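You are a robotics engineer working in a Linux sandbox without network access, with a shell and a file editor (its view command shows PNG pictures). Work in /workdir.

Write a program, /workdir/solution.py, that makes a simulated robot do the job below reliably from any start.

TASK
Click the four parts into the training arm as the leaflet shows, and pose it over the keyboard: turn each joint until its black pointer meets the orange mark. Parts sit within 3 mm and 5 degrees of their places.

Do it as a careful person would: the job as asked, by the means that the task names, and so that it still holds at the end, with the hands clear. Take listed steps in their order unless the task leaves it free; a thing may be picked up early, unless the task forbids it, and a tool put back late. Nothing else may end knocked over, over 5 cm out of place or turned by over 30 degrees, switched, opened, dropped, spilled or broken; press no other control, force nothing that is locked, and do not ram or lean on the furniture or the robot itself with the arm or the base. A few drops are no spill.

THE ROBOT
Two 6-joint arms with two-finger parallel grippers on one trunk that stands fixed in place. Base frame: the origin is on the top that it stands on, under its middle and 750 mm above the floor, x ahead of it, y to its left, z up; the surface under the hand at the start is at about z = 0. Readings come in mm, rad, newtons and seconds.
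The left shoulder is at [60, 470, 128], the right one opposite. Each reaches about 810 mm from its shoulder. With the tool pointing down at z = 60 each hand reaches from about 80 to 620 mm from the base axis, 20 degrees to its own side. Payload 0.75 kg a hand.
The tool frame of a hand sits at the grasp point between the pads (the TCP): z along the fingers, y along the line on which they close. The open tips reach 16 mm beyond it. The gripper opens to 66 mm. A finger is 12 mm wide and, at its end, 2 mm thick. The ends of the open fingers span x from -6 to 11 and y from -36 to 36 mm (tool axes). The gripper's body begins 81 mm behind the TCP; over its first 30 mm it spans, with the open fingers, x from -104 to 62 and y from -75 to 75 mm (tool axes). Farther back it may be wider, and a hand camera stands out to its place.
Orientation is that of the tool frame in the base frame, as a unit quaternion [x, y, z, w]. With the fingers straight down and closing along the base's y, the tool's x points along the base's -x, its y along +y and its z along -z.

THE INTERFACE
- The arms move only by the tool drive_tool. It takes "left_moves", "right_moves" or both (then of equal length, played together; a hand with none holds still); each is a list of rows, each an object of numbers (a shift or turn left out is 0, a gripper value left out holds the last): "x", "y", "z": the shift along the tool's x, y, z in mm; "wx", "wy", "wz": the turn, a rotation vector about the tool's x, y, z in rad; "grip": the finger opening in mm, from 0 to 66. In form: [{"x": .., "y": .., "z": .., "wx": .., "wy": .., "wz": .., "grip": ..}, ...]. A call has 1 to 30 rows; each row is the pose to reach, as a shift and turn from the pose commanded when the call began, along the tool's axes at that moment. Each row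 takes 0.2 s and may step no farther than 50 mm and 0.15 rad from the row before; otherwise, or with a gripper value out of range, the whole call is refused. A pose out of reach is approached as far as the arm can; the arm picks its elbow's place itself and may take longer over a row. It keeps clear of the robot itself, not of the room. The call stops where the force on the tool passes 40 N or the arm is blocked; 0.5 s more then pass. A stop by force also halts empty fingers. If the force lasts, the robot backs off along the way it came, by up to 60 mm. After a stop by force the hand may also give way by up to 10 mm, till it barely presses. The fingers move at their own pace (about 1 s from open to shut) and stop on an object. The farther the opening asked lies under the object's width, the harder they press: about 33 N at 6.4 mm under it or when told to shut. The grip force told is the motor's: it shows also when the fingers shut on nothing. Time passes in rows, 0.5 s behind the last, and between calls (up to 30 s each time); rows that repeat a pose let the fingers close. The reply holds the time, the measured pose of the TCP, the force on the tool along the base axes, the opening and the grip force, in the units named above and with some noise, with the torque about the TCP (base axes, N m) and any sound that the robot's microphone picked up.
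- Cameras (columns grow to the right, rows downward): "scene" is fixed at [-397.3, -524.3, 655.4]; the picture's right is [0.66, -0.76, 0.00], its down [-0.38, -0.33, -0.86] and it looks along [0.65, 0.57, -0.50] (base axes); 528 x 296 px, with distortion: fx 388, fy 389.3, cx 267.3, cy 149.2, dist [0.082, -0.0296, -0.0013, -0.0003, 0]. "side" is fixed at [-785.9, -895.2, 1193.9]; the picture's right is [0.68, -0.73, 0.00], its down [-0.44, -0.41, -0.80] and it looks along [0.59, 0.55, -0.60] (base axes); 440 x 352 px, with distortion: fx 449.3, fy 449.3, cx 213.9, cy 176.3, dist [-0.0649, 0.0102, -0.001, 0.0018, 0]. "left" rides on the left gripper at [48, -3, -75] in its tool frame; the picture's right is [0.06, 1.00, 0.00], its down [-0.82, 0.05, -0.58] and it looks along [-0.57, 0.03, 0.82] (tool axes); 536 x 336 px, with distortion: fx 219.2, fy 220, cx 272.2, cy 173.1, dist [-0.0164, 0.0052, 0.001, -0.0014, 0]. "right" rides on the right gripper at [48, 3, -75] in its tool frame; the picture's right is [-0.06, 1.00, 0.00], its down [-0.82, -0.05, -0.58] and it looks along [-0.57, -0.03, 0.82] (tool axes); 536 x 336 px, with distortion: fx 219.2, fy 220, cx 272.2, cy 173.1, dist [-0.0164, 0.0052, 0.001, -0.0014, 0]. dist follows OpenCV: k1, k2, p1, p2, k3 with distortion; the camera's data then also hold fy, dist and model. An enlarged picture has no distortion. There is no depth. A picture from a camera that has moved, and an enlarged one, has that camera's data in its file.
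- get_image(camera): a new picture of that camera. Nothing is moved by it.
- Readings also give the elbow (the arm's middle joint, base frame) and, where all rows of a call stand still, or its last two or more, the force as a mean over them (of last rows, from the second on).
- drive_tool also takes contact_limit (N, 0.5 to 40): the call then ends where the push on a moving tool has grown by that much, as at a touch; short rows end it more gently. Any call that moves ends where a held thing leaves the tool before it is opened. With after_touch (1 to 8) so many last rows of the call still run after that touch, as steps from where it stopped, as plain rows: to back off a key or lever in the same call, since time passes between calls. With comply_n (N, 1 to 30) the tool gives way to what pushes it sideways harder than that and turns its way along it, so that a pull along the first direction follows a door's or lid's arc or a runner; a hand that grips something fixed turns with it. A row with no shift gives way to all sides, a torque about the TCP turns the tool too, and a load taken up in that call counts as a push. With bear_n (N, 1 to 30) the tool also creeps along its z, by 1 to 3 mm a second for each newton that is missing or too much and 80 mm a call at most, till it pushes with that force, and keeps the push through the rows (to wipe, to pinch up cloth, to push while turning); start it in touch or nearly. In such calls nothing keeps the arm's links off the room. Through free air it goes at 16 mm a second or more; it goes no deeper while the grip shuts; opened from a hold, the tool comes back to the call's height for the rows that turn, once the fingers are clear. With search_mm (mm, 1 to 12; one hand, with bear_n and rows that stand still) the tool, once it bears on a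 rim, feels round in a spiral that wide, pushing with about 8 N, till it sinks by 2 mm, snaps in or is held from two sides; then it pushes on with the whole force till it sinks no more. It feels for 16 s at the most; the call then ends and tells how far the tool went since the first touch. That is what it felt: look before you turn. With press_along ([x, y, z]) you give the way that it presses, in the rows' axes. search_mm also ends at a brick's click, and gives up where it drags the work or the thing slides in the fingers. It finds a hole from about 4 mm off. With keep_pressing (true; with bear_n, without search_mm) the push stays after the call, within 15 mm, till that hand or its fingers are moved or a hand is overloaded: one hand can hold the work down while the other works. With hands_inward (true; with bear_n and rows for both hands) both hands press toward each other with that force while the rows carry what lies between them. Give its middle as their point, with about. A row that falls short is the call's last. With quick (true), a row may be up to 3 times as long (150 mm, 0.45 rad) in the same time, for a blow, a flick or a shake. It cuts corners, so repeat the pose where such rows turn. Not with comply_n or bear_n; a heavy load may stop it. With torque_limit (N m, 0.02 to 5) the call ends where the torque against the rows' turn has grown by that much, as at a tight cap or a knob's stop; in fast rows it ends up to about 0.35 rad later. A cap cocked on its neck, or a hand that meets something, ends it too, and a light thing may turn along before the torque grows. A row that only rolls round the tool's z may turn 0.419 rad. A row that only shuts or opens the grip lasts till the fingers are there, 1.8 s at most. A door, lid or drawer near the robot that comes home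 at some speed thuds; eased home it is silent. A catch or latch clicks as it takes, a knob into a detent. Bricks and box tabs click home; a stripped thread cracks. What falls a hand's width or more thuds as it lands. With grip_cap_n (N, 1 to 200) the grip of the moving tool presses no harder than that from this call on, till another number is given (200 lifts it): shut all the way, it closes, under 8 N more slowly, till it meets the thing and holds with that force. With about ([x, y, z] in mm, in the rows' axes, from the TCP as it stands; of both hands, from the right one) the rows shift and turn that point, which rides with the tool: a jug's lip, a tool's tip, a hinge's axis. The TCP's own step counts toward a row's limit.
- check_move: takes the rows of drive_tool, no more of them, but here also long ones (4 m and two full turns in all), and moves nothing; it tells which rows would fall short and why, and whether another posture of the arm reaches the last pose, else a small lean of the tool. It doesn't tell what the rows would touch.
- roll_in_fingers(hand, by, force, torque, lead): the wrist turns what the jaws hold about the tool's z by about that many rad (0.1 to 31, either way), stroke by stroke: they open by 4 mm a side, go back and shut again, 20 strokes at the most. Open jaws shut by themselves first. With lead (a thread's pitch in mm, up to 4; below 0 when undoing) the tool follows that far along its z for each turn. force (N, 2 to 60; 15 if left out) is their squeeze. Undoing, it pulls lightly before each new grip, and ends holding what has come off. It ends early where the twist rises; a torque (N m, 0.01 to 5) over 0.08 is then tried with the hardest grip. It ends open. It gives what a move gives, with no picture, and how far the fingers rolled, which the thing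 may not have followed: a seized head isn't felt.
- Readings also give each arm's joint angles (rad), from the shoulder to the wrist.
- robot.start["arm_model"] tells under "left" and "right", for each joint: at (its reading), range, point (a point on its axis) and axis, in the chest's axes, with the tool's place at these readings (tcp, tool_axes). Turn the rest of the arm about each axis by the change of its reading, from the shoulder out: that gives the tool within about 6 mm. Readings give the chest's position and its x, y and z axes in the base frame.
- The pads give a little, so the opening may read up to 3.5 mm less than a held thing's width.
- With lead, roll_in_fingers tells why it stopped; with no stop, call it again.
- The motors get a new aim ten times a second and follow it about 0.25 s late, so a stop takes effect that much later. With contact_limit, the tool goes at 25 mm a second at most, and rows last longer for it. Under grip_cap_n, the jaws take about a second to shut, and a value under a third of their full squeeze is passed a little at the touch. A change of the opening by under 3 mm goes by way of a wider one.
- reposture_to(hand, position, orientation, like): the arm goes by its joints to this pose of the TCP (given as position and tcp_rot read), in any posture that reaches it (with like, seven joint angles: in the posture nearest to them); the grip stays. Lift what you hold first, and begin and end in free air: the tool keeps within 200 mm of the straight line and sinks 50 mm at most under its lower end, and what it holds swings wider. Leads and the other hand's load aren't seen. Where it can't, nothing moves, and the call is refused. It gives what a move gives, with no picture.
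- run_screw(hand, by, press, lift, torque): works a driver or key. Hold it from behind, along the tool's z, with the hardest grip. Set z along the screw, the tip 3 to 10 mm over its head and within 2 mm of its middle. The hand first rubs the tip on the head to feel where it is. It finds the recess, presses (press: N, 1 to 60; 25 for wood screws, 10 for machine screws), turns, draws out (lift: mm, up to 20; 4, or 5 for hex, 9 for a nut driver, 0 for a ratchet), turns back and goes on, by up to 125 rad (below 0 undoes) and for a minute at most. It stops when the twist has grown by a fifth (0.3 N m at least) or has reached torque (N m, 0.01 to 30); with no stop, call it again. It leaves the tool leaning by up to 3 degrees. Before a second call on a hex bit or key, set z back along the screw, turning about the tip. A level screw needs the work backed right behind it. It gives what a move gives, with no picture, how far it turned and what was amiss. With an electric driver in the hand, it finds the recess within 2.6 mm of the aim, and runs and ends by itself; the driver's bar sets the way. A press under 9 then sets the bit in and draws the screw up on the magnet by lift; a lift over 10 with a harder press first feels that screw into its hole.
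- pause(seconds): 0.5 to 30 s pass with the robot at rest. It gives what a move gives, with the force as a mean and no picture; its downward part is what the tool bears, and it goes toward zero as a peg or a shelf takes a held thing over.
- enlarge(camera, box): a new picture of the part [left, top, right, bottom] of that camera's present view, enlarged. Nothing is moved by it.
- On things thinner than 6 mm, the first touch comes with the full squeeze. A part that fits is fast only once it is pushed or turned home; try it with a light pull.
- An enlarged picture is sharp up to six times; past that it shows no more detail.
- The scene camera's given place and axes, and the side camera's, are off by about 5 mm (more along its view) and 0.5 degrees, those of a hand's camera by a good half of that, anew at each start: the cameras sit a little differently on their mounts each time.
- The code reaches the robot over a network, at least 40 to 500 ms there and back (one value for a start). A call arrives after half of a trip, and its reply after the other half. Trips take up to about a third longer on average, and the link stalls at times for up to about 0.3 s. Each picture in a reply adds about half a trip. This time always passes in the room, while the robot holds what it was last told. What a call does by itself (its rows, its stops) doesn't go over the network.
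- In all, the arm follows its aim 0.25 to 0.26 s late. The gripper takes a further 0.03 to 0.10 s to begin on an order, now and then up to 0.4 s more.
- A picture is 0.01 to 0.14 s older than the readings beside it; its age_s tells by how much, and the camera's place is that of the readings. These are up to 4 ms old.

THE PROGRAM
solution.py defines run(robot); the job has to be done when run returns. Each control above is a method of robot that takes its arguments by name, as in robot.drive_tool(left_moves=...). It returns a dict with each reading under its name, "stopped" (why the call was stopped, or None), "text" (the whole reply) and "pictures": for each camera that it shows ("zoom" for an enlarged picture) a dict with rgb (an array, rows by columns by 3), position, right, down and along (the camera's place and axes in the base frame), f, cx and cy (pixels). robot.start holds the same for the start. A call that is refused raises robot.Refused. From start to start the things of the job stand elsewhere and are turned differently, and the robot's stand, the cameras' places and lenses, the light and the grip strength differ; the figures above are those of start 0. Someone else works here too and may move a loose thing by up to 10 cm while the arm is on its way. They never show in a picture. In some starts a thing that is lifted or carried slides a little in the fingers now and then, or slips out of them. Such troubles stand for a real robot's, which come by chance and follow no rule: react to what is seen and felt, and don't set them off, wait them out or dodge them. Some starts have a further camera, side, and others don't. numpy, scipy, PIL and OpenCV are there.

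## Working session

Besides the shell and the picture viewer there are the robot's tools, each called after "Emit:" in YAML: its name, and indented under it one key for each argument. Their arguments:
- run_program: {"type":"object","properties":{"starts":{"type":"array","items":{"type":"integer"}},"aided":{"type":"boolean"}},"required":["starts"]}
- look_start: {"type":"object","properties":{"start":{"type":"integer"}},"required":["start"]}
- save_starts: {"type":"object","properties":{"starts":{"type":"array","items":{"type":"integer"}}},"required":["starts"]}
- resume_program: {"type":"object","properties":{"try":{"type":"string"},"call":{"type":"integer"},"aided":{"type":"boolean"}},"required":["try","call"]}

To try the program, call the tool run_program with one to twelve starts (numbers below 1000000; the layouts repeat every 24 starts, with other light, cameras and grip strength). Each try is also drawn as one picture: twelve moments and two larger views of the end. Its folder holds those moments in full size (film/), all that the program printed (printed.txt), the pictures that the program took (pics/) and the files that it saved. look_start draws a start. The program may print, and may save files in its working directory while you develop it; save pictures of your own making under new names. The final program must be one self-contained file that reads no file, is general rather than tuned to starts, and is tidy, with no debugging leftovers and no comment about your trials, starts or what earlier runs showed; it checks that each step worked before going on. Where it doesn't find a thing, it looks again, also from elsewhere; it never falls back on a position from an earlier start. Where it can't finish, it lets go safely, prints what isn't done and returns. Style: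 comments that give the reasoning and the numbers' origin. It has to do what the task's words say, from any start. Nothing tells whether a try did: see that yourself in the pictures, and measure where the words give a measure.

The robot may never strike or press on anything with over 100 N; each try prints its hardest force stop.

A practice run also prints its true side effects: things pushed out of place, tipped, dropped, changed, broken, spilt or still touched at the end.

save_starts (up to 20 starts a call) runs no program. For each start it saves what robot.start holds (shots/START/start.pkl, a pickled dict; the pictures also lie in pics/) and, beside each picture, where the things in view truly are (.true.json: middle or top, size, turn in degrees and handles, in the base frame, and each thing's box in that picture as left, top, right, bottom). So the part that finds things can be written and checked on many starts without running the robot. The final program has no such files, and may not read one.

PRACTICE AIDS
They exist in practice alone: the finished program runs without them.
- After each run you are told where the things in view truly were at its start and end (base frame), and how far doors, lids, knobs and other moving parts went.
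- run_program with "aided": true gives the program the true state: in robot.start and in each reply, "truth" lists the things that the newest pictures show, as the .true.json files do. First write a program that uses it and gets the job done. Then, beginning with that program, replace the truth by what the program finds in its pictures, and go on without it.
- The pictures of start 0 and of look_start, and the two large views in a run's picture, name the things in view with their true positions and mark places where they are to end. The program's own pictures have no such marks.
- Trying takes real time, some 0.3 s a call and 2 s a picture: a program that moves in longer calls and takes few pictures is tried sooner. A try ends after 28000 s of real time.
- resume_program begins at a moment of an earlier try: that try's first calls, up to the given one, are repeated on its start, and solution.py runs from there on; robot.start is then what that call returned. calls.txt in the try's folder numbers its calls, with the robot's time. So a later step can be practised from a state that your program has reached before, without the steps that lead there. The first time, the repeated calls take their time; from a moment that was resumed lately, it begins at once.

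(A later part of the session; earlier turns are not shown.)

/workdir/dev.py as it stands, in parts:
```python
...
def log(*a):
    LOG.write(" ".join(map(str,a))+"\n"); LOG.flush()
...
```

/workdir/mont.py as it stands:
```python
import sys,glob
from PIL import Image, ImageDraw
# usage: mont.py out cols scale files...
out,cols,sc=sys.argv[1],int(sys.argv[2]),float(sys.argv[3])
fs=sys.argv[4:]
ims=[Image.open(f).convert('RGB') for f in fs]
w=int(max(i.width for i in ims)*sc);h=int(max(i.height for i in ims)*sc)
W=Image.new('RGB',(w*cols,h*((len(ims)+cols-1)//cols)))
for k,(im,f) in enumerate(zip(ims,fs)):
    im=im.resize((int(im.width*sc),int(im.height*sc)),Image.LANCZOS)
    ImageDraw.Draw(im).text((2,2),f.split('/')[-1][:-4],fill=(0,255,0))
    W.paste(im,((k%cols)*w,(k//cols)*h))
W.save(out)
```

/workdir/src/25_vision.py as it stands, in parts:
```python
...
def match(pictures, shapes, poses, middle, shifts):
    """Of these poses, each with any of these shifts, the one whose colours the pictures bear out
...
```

```bash
cd /workdir && sed -n 324,362p runs/056_start2016/log.txt | cut -c1-220; ls runs/056_start2016 | grep -v "^p\|^f" | head -40; sed -n 130,166p runs/056_start2016/log.txt | cut -c1-400
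```

```text
persist(., signal) c301-371 t974 -> None hand [420.7 278.7 228.2] y-179.5 t148.9 g66.0
  f231 fit_angles 0.73 [14.9, 60.38, -44.4, -14.6] [75, 76]
see_arm() c371-376 t986 -> None [ 14.9  60.4 -44.4 -14.6] | shoulder [60.3] elbow [-44.5] wrist [-15.2] leaflet [265.0, -285.0, 115.0][-90.0, 0] turret [15.2] arm [170.0, 212.0, 13.0][-91.0, 0]
covered(stylus) c376-376 t986 -> False hand [414.7 354.3 297.5] y75.0 t153.7 g66.0
plan(stylus, False) c376-376 t986 -> (936, None) hand [414.7 354.3 297.5] y75.0 t153.7 g66.0
  f232 pick 1.00 [-0.0, 0.59, -0.17, 0.1, 0.05, -0.04] [77]
  f233 check_hold 0.85 [0.42, 0.04, 0.11, 0.96, 0.29, 0.07] [78]
  f234 check_hold 0.88 [-0.45, -0.01, 1.81, 0.92, 2.17, -0.02] [78]
check_hold() c393-394 t1028 -> None [ 1.4 -0.2 78.8] y-89.8 t179.1
pick(stylus, 936) c376-394 t1028 -> True hand [296.8  56.2 158.3] y-82.4 t179.0 g13.6
   ** t1034.1 heard: thud
   ** t1035.4 stopped stopped in row 1 (left hand): the held thing left the tool; the commanded pose is now the measured one
drop_in(stylus, [0. 0. 0.] y90.0 t0.0) c394-396 t1035 STUCK the left arm was stopped: stopped in row 1 (left hand): the held thing left the tool; the commanded pose is now the measured one
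free_hand() c396-397 t1037 -> None hand [392.8 138.5 213.6] y160.6 t179.3 g0.1
  f235 see_plate 0.96 [0.17, 0.52, 0.0, -0.0, 0.0, -0.05] [79, 80]
see_plate() c397-403 t1053 -> None [164.3 211.3   0. ] y-1.1 t0.0
  f236 fit_angles 0.64 [14.53, 60.66, -44.73, -14.39] [81, 82]
see_arm() c403-408 t1069 -> None [ 14.5  60.7 -44.7 -14.4] | shoulder [60.3] elbow [-44.5] wrist [-15.2] leaflet [265.0, -285.0, 115.0][-90.0, 0] turret [15.2] arm [170.0, 212.0, 13.0][-91.0, 0]
recover() c396-408 t1069 -> None hand [247.5 404.6 420.3] y134.5 t153.2 g66.1
  f237 fitted 0.11 [0.8, -0.69, -0.27, 0.22, -0.07, -0.16] [83, 84]
  f238 fitted 0.09 [0.01, 0.0, 0.0, 0.0, -0.0, 0.0] [83]
  f239 fitted 0.14 [0.01, -0.01, 0.0, -0.0, -0.0, -0.0] [84]
  f240 fitted 0.19 [0.86, 0.78, -1.18, 2.59, 0.83, -3.03] [83, 84]
  f241 fitted 0.23 [0.02, 0.0, 0.0, -0.0, -0.0, 0.0] [83]
  f242 fitted 0.18 [-0.02, -0.0, -0.02, 0.0, 0.0, -0.0] [84]
identify(stylus, [390.6 139.5 119. ]) c408-412 t1080 -> False [392.2 138.1 134.8] y-109.6 t1.7 | stylus [401.0, 169.0, 6.0][-47.0, 86]
  slab ([201.  54.   0.] y3.0 t0.0, 0.45)
  f243 survey 0.95 [-2.61, -2.73, 0.06, -0.01, 0.08, -0.55] [87, 88, 89, 90]
survey() c412-429 t1131 -> None [198.5  51.1   0.1] y2.4 t0.1
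likely_places(stylus) c429-429 t1131 -> ([399. 195.  20.], [345. 201.  95.], [312. 144.  95.]) 
  f244 fitted 0.13 [3.47, -2.23, -0.69, -0.31, -0.58, 0.47] [91, 92]
  f245 fitted 0.13 [-0.0, -0.03, -0.01, -0.0, -0.0, -0.0] [91]
  f246 fitted 0.11 [0.01, -0.0, 0.0, -0.0, -0.0, 0.0] [92]
  f247 fitted 0.79 [-0.11, -0.27, -0.18, 1.31, -1.86, -2.28] [91, 92]
  f248 fitted 0.85 [-0.07, 0.03, -0.05, 0.0, -0.0, -0.0] [91]
  f249 fitted 0.72 [0.07, -0.03, 0.04, -0.0, 0.0, -0.0] [92]
identify(stylus, [399. 195.  20.]) c429-436 t1162 STUCK the camera can't get a view
free_hand() c436-437 t1166 -> None hand [398.2 333.1 174.7] y90.1 t143.6 g66.1
  f250 see_plate 0.98 [-0.69, -0.03, 0.0, 0.0, 0.0, 0.01] [93, 94]
calls.txt
log.txt
solution.py
state1024.pkl
state1064.pkl
state109.pkl
state1102.pkl
state114.pkl
state1141.pkl
state1179.pkl
state1219.pkl
state1257.pkl
state1296.pkl
state1334.pkl
state1374.pkl
state1411.pkl
state1450.pkl
state169.pkl
state185.pkl
state212.pkl
state217.pkl
state231.pkl
state236.pkl
state253.pkl
state258.pkl
state277.pkl
state282.pkl
state295.pkl
state301.pkl
state349.pkl
state354.pkl
state367.pkl
state371.pkl
state376.pkl
state403.pkl
state442.pkl
state480.pkl
state520.pkl
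state558.pkl
state598.pkl
persist(., radio) c84-114 t345 -> None hand [101.6 130.2 109.3] y-105.9 t148.6 g65.9
plan(battery, False) c114-114 t345 -> (67, None) hand [101.6 130.2 109.3] y-105.9 t148.6 g65.9
  f099 pick 0.59 [-0.24, 0.61, -0.53, 0.08, -0.04, -0.02] [36]
   !! c126 short 20 mm 2.3 deg; q0 [-1.38, 0.54, 1.47, -0.11, 0.9, -2.76] goal [-1.38, 0.45, 1.35, -0.09, 1.11, -2.79] now [-1.38, 0.48, 1.37, -0.1, 1.1, -2.78] 
  f100 check_hold 0.65 [0.29, -0.02, -0.14, 1.28, 1.75, 0.38] [37]
  f101 check_hold 0.41 [-0.19, 0.1, -0.6, -0.29, -1.6, -0.08] [37]
check_hold() c126-127 t370 -> None [-3.4 -0.4 34. ] y90.4 t166.3
pick(battery, 67) c114-127 t370 -> True hand [142.3 -41.5  88.4] y-97.6 t167.9 g49.3
  f102 check_hold 0.04 [-0.11, 1.05, 0.05, -0.03, -0.26, 0.36] [38]
  f103 check_hold 0.34 [-0.03, 0.11, 4.79, -0.35, 6.11, -0.13] [38]
  f104 best_fit 0.24 [2.46, 0.1, 2.33, 0.38, -19.73, -0.81] [38]
  f105 best_fit 0.24 [0.0, -0.0, 0.0, 0.0, -0.0, -0.0] [38]
  f106 best_fit 0.02 [0.78, -0.07, -0.11, -0.0, 2.02, 0.02] [38]
  f107 best_fit 0.02 [0.01, -0.0, -0.0, -0.0, 0.0, 0.0] [38]
  f108 best_fit 0.68 [1.8, -0.03, 0.26, 0.3, 14.92, -0.22] [38]
  f109 best_fit 0.67 [0.01, 0.02, -0.01, 0.0, 0.0, -0.0] [38]
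  f110 best_fit 0.70 [0.93, -0.12, 1.69, 0.12, 4.76, -0.24] [38]
  f111 best_fit 0.70 [0.0, 0.0, -0.0, 0.0, 0.0, -0.0] [38]
  f112 best_fit 0.29 [0.6, -0.09, 0.12, -0.23, 10.07, -0.24] [38]
  f113 best_fit 0.29 [-0.0, 0.0, -0.0, -0.0, 0.0, -0.0] [38]
  f114 best_fit 0.33 [-1.1, -0.06, 0.13, -0.3, 0.12, -0.21] [38]
  f115 best_fit 0.33 [0.01, 0.01, -0.01, -0.0, -0.0, 0.0] [38]
  f116 best_fit 0.34 [-1.03, 0.01, -0.17, -0.23, -14.91, -0.11] [38]
  f117 best_fit 0.34 [0.01, -0.01, -0.01, -0.0, -0.0, -0.0] [38]
  f118 best_fit 0.19 [0.99, -0.2, -1.29, -0.02, -4.11, 0.33] [38]
  f119 best_fit 0.18 [-0.01, 0.01, 0.0, 0.0, -0.0, 0.0] [38]
  f120 best_fit 0.23 [-0.67, 0.01, -10.3, -0.34, 13.11, 0.49] [38]
  f121 best_fit 0.23 [0.0, 0.01, -0.01, -0.0, 0.0, 0.0] [38]
  f122 best_fit 0.23 [-0.48, 0.07, -5.74, -0.27, 1.81, 0.54] [38]
  f123 best_fit 0.23 [0.01, -0.01, -0.02, -0.0, 0.0, 0.0] [38]
  f124 best_fit 0.23 [-2.36, 0.05, 1.89, -0.23, 1.16, 0.61] [38]
  f125 best_fit 0.23 [0.0, 0.0, 0.0, -0.0, 0.0, 0.0] [38]
check_hold() c130-131 t386 -> None [-0.9 -0.2 39. ] y90.2 t172.5
   ~~ c146 lower [1.2, 0.5, -5.2] [1.9, -0.7, 0.2] F[0, 0, 0] [1.2, -1.4, 1.8] F[-1, 1, 0] [-0.4, -1.6, 2.1] F[-1, 2, 0] [-0.4, -1.0, 3.2] F[-1, 1, 0] [-0.5, -1.1, 3.2] F[0, 1, 0] [-0.7, 0.8, 2.2] F[0, 2, -2] [-0.7, 0.7, 2.1] F[0, 0, -2] [-0.5, 0.7, 1.9] F[0, 0, -1] [-0.2, 0.8, 1.9] F[1, -1, -1] [0.6, 0.9, 1.7] F[1, -2, -2] [0.9, 0.3, 1.9] F[0, -2, -1] [0.9, 0.1, 2.0] F[1, -3, 0] q [-1.46, -0.27, 
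   ** t424.1 stopped stopped in row 3 (left hand): it sank and bears again, or is held from two sides; the commanded pose is now the measured one
press_in(battery, [0. 0. 0.] y180.0 t0.0) c127-148 t426 STUCK the battery pack doesn't click in
  f126 check_hold 0.26 [-0.17, -0.04, 0.1, 0.28, -1.06, 0.31] [39]
```

View /workdir/runs/056_start2016/film.png

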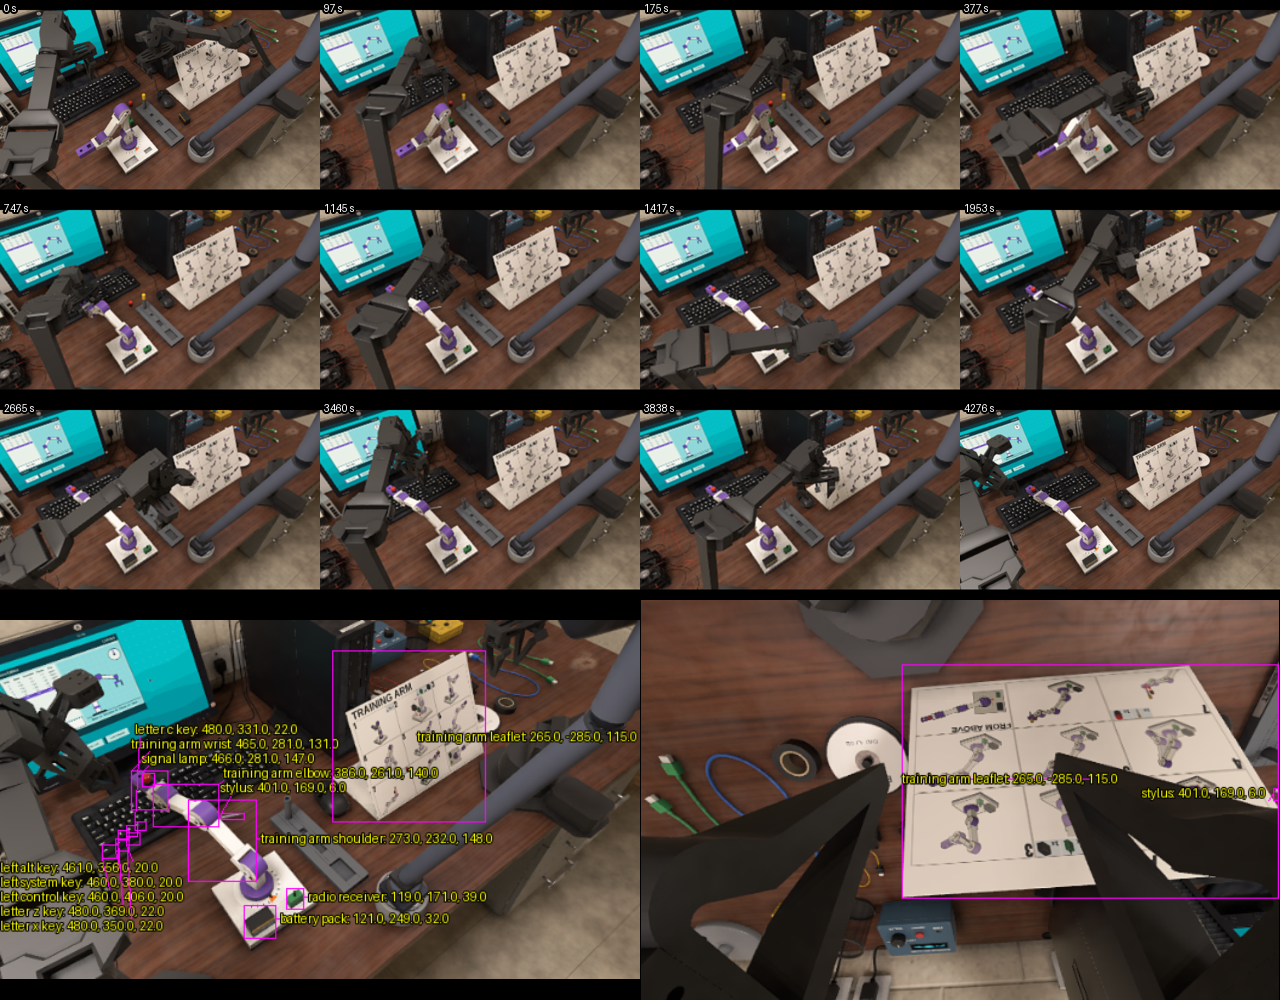

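```bash
cd /workdir && cat oj.py; sed -n 163,200p runs/056_start2016/log.txt | grep -v best_fit | cut -c1-250; sed -n 127,150p runs/056_start2016/calls.txt | cut -c1-200; python3 mont.py v/a.png 3 0.8 runs/056_start2016/f100_*.jpg runs/056_start2016/f102_*.jpg runs/056_start2016/f110_*.jpg runs/056_start2016/f126_*.jpg runs/056_start2016/f127_*.jpg runs/056_start2016/f247_*.jpg
```

```text
"offline job from a checkpoint"
from vl import *
def job(run,call,at=None):
    run='/workdir/runs/'+run
    d=ld(run+'/state%d.pkl'%call); p=ld(run+'/p001.pkl')
    b=Job.__new__(Job); b.parts=kit(); b.overview=[]; b.site=d['b']['plate']; b.__dict__.update(d['b'])
    for q,v in zip(b.parts,d['parts']): q.__dict__.update(v)
    h=b.hand=Hand.__new__(Hand); h.shoulder,h.offsets,h.mount=d['cal']; h.told_shoulder=p['told']; h.read=p['read']; h.opening=66; h.part=h.hold=None; h.rng=np.random.default_rng(0); h.foot=[Solid("foot", shift(60,470)@turn("x",90), (-r, 0, -r), (r, top, r), drum=True) for r, top in ((108, 88), (68, 198))]
    o=b.other=Hand.__new__(Hand); o.shoulder=o.told_shoulder=shift(60,-470,128); o.offsets=np.zeros(6); o.read=pointing((170,-400,300),0)
    b.left,b.right=h,o; h.spare=o.spare=0.; h.gains=o.gains=np.ones(3); o.part=o.hold=None; o.opening=66; o.mount=h.mount; o.rng=h.rng; o.foot=[Solid('foot', shift(60,-470)@turn('x',90), (-r, 0, -r), (r, top, r), drum=True) for r, top in ((108, 88), (68, 198))]
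    return b
def pics(b,run,ns):
    P=[]; h=FH(b.hand.mount); h.told_shoulder=b.hand.told_shoulder
    for n in ns:
        d=ld('/workdir/runs/%s/p%03d.pkl'%(run,n)); h.shoulder,h.offsets,h.mount,h.opening=d['shoulder'],d['offsets'],d['mount'],d['opening']
        h.joints=inverse(d['read'],h.told_shoulder)[0]+h.offsets
        p=Picture(d['shot'],h); p.raw=d['shot']['rgb']; p.hold=d['hold']; P.append(p)
    return P
import re,json
def surveyed(run,k=0):
    "bench as after the k-th survey, and the true places in the calibrated frame"
    L=open('/workdir/runs/%s/log.txt'%run).read(); num=lambda s:np.array(re.findall(r'-?\d+\.?\d*',s),float)
    g=re.search(r'get_bearings\(\).*None (\[.*?\]) y(\S+) t0.0 (\[.*?\])',L)
    n=int(re.findall(r'f\d+ survey .* (\d+)\]\n',L)[k]); r=re.findall(r'survey\(\).*None (\[.*?\]) y(\S+)',L)[k]
    p=ld('/workdir/runs/%s/p%03d.pkl'%(run,n))
    b=Job.__new__(Job); b.parts=kit(); b.plate=shift(*num(g[1]))@turn('z',float(g[2])); b.site=b.plate; b.set_angles(num(g[3])); b.rack=shift(*num(r[0]))@turn('z',float(r[1]))
    h=b.hand=Hand.__new__(Hand); h.shoulder,h.offsets,h.mount=p['shoulder'],p['offsets'],p['mount']; h.told_shoulder=p['told']; h.read=p['read']; h.opening=66; h.part=h.hold=None
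    o=b.other=Hand.__new__(Hand); o.shoulder=o.told_shoulder=shift(60,-470,128); o.offsets=np.zeros(6); o.read=pointing((170,-400,300),0)
    b.overview=pics(b,run,range(n-5,n+1)); T={}
    for f in glob.glob('/workdir/shots/%d/pics/*.true.json'%{4:28}.get(int(run.split('start')[1])%24,int(run.split('start')[1])%24)):
        for t in json.load(open(f))['things']: T[t['name']]=np.array(t['centre'])
    y0=min((160,210,260),key=lambda y:abs(y-b.plate[1,3]))
    return b,{k:apply(b.plate,v-[170,y0,0]) for k,v in T.items()}
   ~~ c146 lower [1.2, 0.5, -5.2] [1.9, -0.7, 0.2] F[0, 0, 0] [1.2, -1.4, 1.8] F[-1, 1, 0] [-0.4, -1.6, 2.1] F[-1, 2, 0] [-0.4, -1.0, 3.2] F[-1, 1, 0] [-0.5, -1.1, 3.2] F[0, 1, 0] [-0.7, 0.8, 2.2] F[0, 2, -2] [-0.7, 0.7, 2.1] F[0, 0, -2] [-0.5, 0.7, 
   ** t424.1 stopped stopped in row 3 (left hand): it sank and bears again, or is held from two sides; the commanded pose is now the measured one
press_in(battery, [0. 0. 0.] y180.0 t0.0) c127-148 t426 STUCK the battery pack doesn't click in
  f126 check_hold 0.26 [-0.17, -0.04, 0.1, 0.28, -1.06, 0.31] [39]
  f127 check_hold 0.35 [0.99, 0.14, -1.37, 0.83, 7.63, 1.03] [39]
check_hold() c150-151 t431 -> None [-1.6 -0.3 39.1] y90.5 t171.4
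  f150 check_hold 0.74 [-0.16, -0.08, 0.09, -0.56, -3.5, -0.48] [40]
  f151 check_hold 0.74 [-0.19, -0.08, 0.12, -0.51, -3.68, -0.45] [40]
check_hold() c154-155 t453 -> None [-3.5 -0.1 39. ] y90.1 t167.9
   foot battery pack [84.39, -219.93, -14.58]
release() c161-163 t472 -> None hand [332.8 333.   76.2] y-120.0 t167.7 g59.4
put([334.7 328.6   0. ] y150.0 t0.0) c151-163 t472 -> None hand [332.8 333.   76.2] y-120.0 t167.7 g59.4
set_down() c151-163 t472 -> None hand [332.8 333.   76.2] y-120.0 t167.7 g59.4
free_hand() c148-163 t472 -> None hand [332.8 333.   76.2] y-120.0 t167.7 g59.4
  f152 see_plate 0.96 [0.03, 1.89, 0.0, 0.0, 0.0, -0.88] [41, 42]
see_plate() c163-169 t489 -> None [164.3 211.3   0. ] y-1.1 t0.0
127 370.8 s enlarge
128 377.1 s drive_tool
129 381.9 s drive_tool
130 385.9 s drive_tool
131 386.4 s enlarge
132 393.1 s drive_tool
133 394.6 s drive_tool
134 396.5 s drive_tool
135 398.4 s drive_tool
136 400.0 s drive_tool
137 401.4 s drive_tool
138 402.8 s drive_tool
139 404.3 s drive_tool
140 405.7 s drive_tool
141 407.3 s drive_tool
142 408.8 s drive_tool
143 410.3 s drive_tool
144 411.9 s drive_tool
145 413.3 s drive_tool
146 414.9 s drive_tool
147 424.1 s drive_tool
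148 426.0 s drive_tool
149 427.5 s pause
150 430.6 s drive_tool
```

View /workdir/v/a.png

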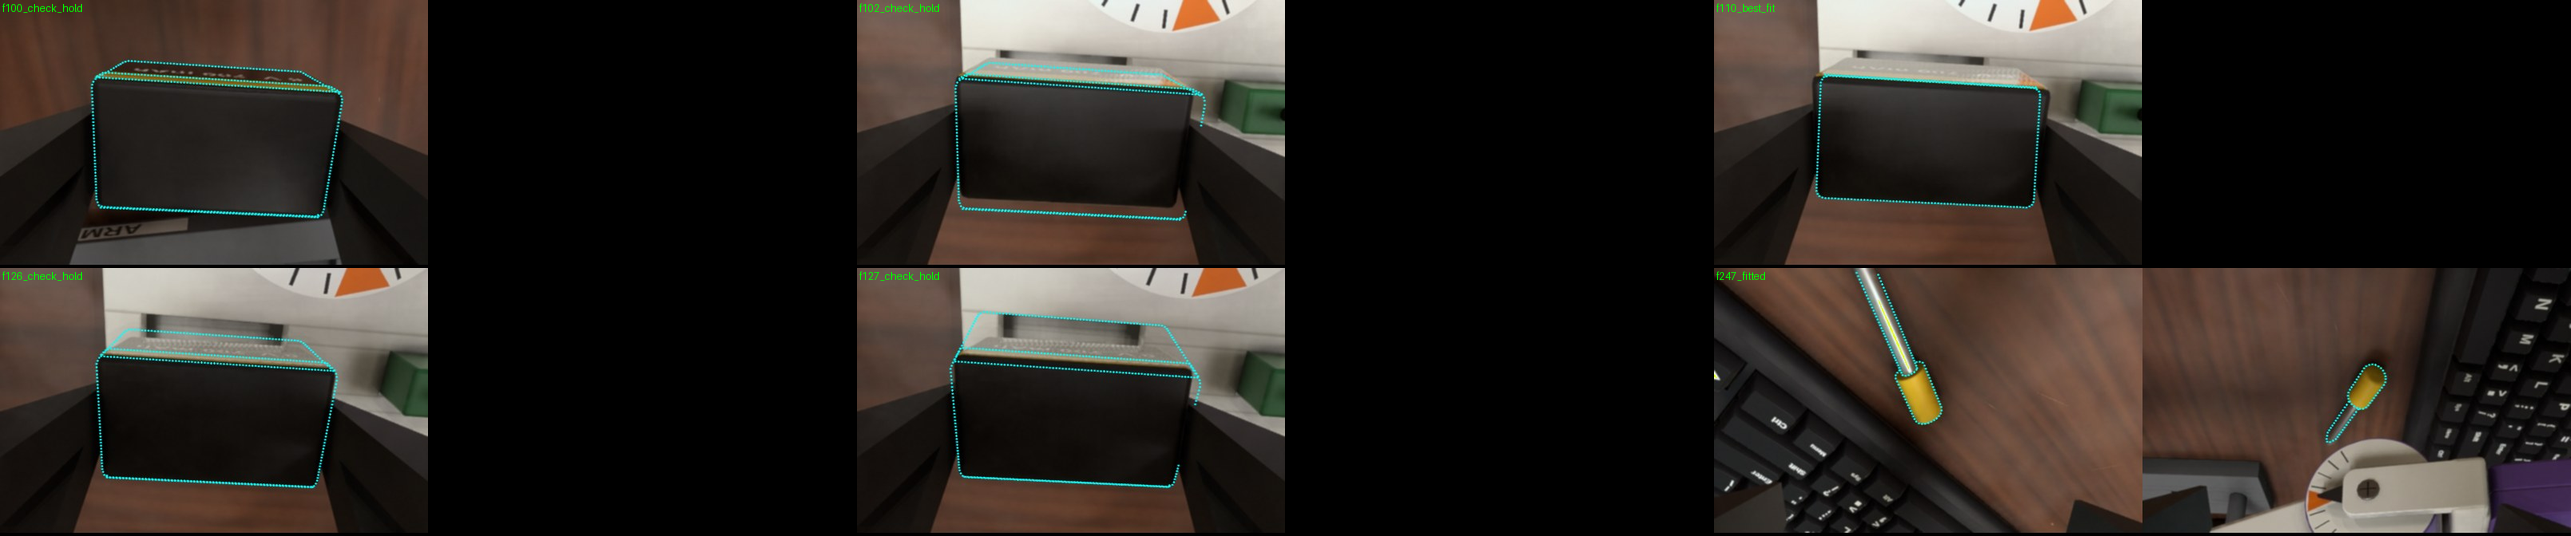

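```bash
cd /workdir && cat > q14.py <<'EOF'
import re,glob,os,numpy as np
for f in sorted(glob.glob('runs/0[45]*/log.txt')):
    prev=None; name=None; buf=[]
    for l in open(f):
        m=re.match(r'plan\((\w+)',l)
        if m: name=m[1]; prev=None
        if re.match(r'(press_in|drop_in).*STUCK',l): name+='*'
        m=re.match(r'  f(\d+) check_hold (\S+)',l)
        if m: buf.append(m[1]+':'+m[2])
        m=re.match(r'check_hold\(\) c(\d+).*None \[(.*?)\] y(\S+) t(\S+)',l)
        if m:
            v=np.r_[np.array(m[2].split(),float),float(m[4])]
            if prev is not None and (np.abs(v-prev)[:3].max()>1.8 or abs(v[3]-prev[3])>2.5): print(f.split('/')[1],name,'c'+m[1],prev,'->',np.round(v-prev,1),buf)
            prev=v; buf=[]
EOF
python3 q14.py; cat q8.py
```

```text
040_start21 signal c283 [-11.7   0.2   8.3  85.6] -> [-2.9  0.1 -0.2 -0.3] ['067:0.61', '068:0.60']
040_start21 signal c363 [ -7.4  -0.2  23.  134.8] -> [-3.2  0.2  2.2 -2. ] ['085:0.64', '086:0.81']
040_start21 signal c542 [ 15.7   0.6  21.5 126. ] -> [-1.   0.6  3.  -1.2] ['133:0.39', '134:0.50']
041_start1 stylus c318 [2.200e+00 1.000e-01 8.070e+01 1.797e+02] -> [-0.2  0.   3.1 -0.2] ['068:0.64', '069:0.87']
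041_start7 stylus* c352 [ 21.4   0.3  70.6 160.7] -> [ 11.   -0.2  -4.9 -15.2] ['066:0.34', '067:0.55']
043_start2 battery c138 [ -4.8  -0.4  29.3 162. ] -> [-2.9  0.2 -0.7 -4.4] ['040:0.37', '041:0.35']
043_start2 battery* c175 [ -8.9  -0.8  28.6 156.5] -> [3.2 0.6 6.1 8.9] ['046:0.41', '047:0.66']
045_start10 battery c134 [-12.6  -0.2  27.6 140.8] -> [1.4 0.2 1.6 3.5] ['040:0.78', '041:0.56']
045_start1024 battery c175 [-5.500e+00 -1.000e-01  3.340e+01  1.601e+02] -> [ 0.9 -0.7  2.1  2. ] ['052:0.77', '053:0.78']
045_start21 radio c103 [-1.700e+00 -1.000e-01  3.270e+01  1.702e+02] -> [0.3 0.4 3.6 0.8] ['034:0.46', '035:0.58']
048_start12 radio c170 [-7.00e-01  1.00e-01  2.79e+01  1.70e+02] -> [-4.8  0.   4.5 -5.6] ['051:0.36', '052:0.62']
048_start12 radio c185 [-5.500e+00  1.000e-01  3.240e+01  1.644e+02] -> [ 7.1  0.   3.8 12.3] ['053:0.46', '054:0.64']
048_start12 battery c221 [ -5.9  -0.3  31.8 159.3] -> [2.  0.1 3.2 3.3] ['059:0.42', '060:0.79']
048_start23 battery c158 [ -5.6   0.   32.2 159.4] -> [ 1.6  0.3  3.7 -0.1] ['042:0.32', '043:0.33']
048_start23 battery* c718 [ -8.9   0.4  27.7 145.4] -> [-2.2 -0.2  7.   1.2] ['241:0.44', '242:0.83']
048_start23 battery c842 [-3.500e+00 -1.000e-01  3.350e+01  1.645e+02] -> [-2.2  0.  -0.5 -3.9] ['274:0.52', '275:0.79']
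051_start12 radio c98 [ -3.4   0.2  30.1 165.3] -> [ 0.2 -0.1  2.4  1.3] ['044:0.65', '045:0.79']
051_start2000 radio c101 [-3.500e+00  1.000e-01  3.560e+01  1.652e+02] -> [0.9 0.4 6.3 2.2] ['034:0.28', '035:0.61']
051_start2000 battery c130 [  1.3  -0.   33.8 179.5] -> [ 0.7  0.1  2.7 -0.3] ['040:0.53', '041:0.71']
051_start61 battery c154 [ -3.5  -0.4  30.8 161.8] -> [-2.   0.4 -0.6 -4. ] ['041:0.75', '042:0.75']
055_start2007 radio c96 [ -1.3   0.2  34.  170.3] -> [-1.2  0.2  4.8 -0.2] ['034:0.43', '035:0.61']
055_start2007 battery c165 [ -4.   -0.2  34.6 165.6] -> [-0.8  0.   3.6  0.1] ['052:0.32', '053:0.28']
056_start2016 battery c130 [ -3.4  -0.4  34.  166.3] -> [2.5 0.2 5.  6.2] ['102:0.04', '103:0.34']
056_start2016 battery* c154 [ -1.6  -0.3  39.1 171.4] -> [-1.9  0.2 -0.1 -3.5] ['150:0.74', '151:0.74']
056_start2023 radio c94 [  3.2   0.   35.  179.6] -> [-0.2  0.2  3.2 -0.6] ['094:0.56', '095:0.68']
056_start2023 battery c120 [ -4.8  -0.2  32.4 160. ] -> [-1.8  0.1  3.2 -1.6] ['102:0.44', '103:0.78']
056_start2025 stylus c382 [  5.    0.3  80.3 178.5] -> [ 0.  -0.1  3.2 -0.3] ['167:0.62', '168:0.92']
# replay check_hold on the logged pictures with a low share
from oj import *
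import os
for run in sorted(glob.glob('/workdir/runs/04[358]*')):
    run=os.path.basename(run); L=open('runs/%s/log.txt'%run).read().split('\n'); name=None; seen=set()
    st=sorted(int(re.findall(r'state(\d+)',f)[0]) for f in glob.glob('runs/%s/state*.pkl'%run))
    if not st: continue
    for i,l in enumerate(L):
        m=re.match(r"plan\((\w+)[,)].*? ?c(\d+)-",l)
        if m: name=m[1]; call=int(m[2])
        m=re.match(r'  f\d+ check_hold (\S+) .* \[(\d+)\]$',l)
        if m and int(m[2]) not in seen:
            n=int(m[2]); seen.add(n); sh=max(float(m[1]),float(L[i+1].split()[2]))
            if sh>=.52: continue
            b=job(run,max(s for s in st if s<=call)); part=[p for p in b.parts if p.name.split()[0]==name or p.name.split()[-1]==name or name=='signal' and p.name=='signal lamp'][0]
            d=ld('runs/%s/p%03d.pkl'%(run,n)); h=b.hand; h.read=d['read']; h.opening=h.width=d['opening']; h.part=part; h.hold=d['hold']; h.gains=d.get('gains',np.ones(3))
            h.picture=lambda *a: Picture(d['shot'],h)
            out=[]; fp=b.fit_part
            b.fit_part=lambda *a:(out.append(fp(*a)),out[-1])[1]
            b.check_hold(); dd=unscrew(h.hold@inv(d['hold']))
            print(run,n,name,'share %.2f'%sh,'swung best %.2f'%max([o[1] for o in out]+[0]),'-> swing %.0f'%np.degrees(dd[4]),np.round([o[1] for o in out],2))
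```

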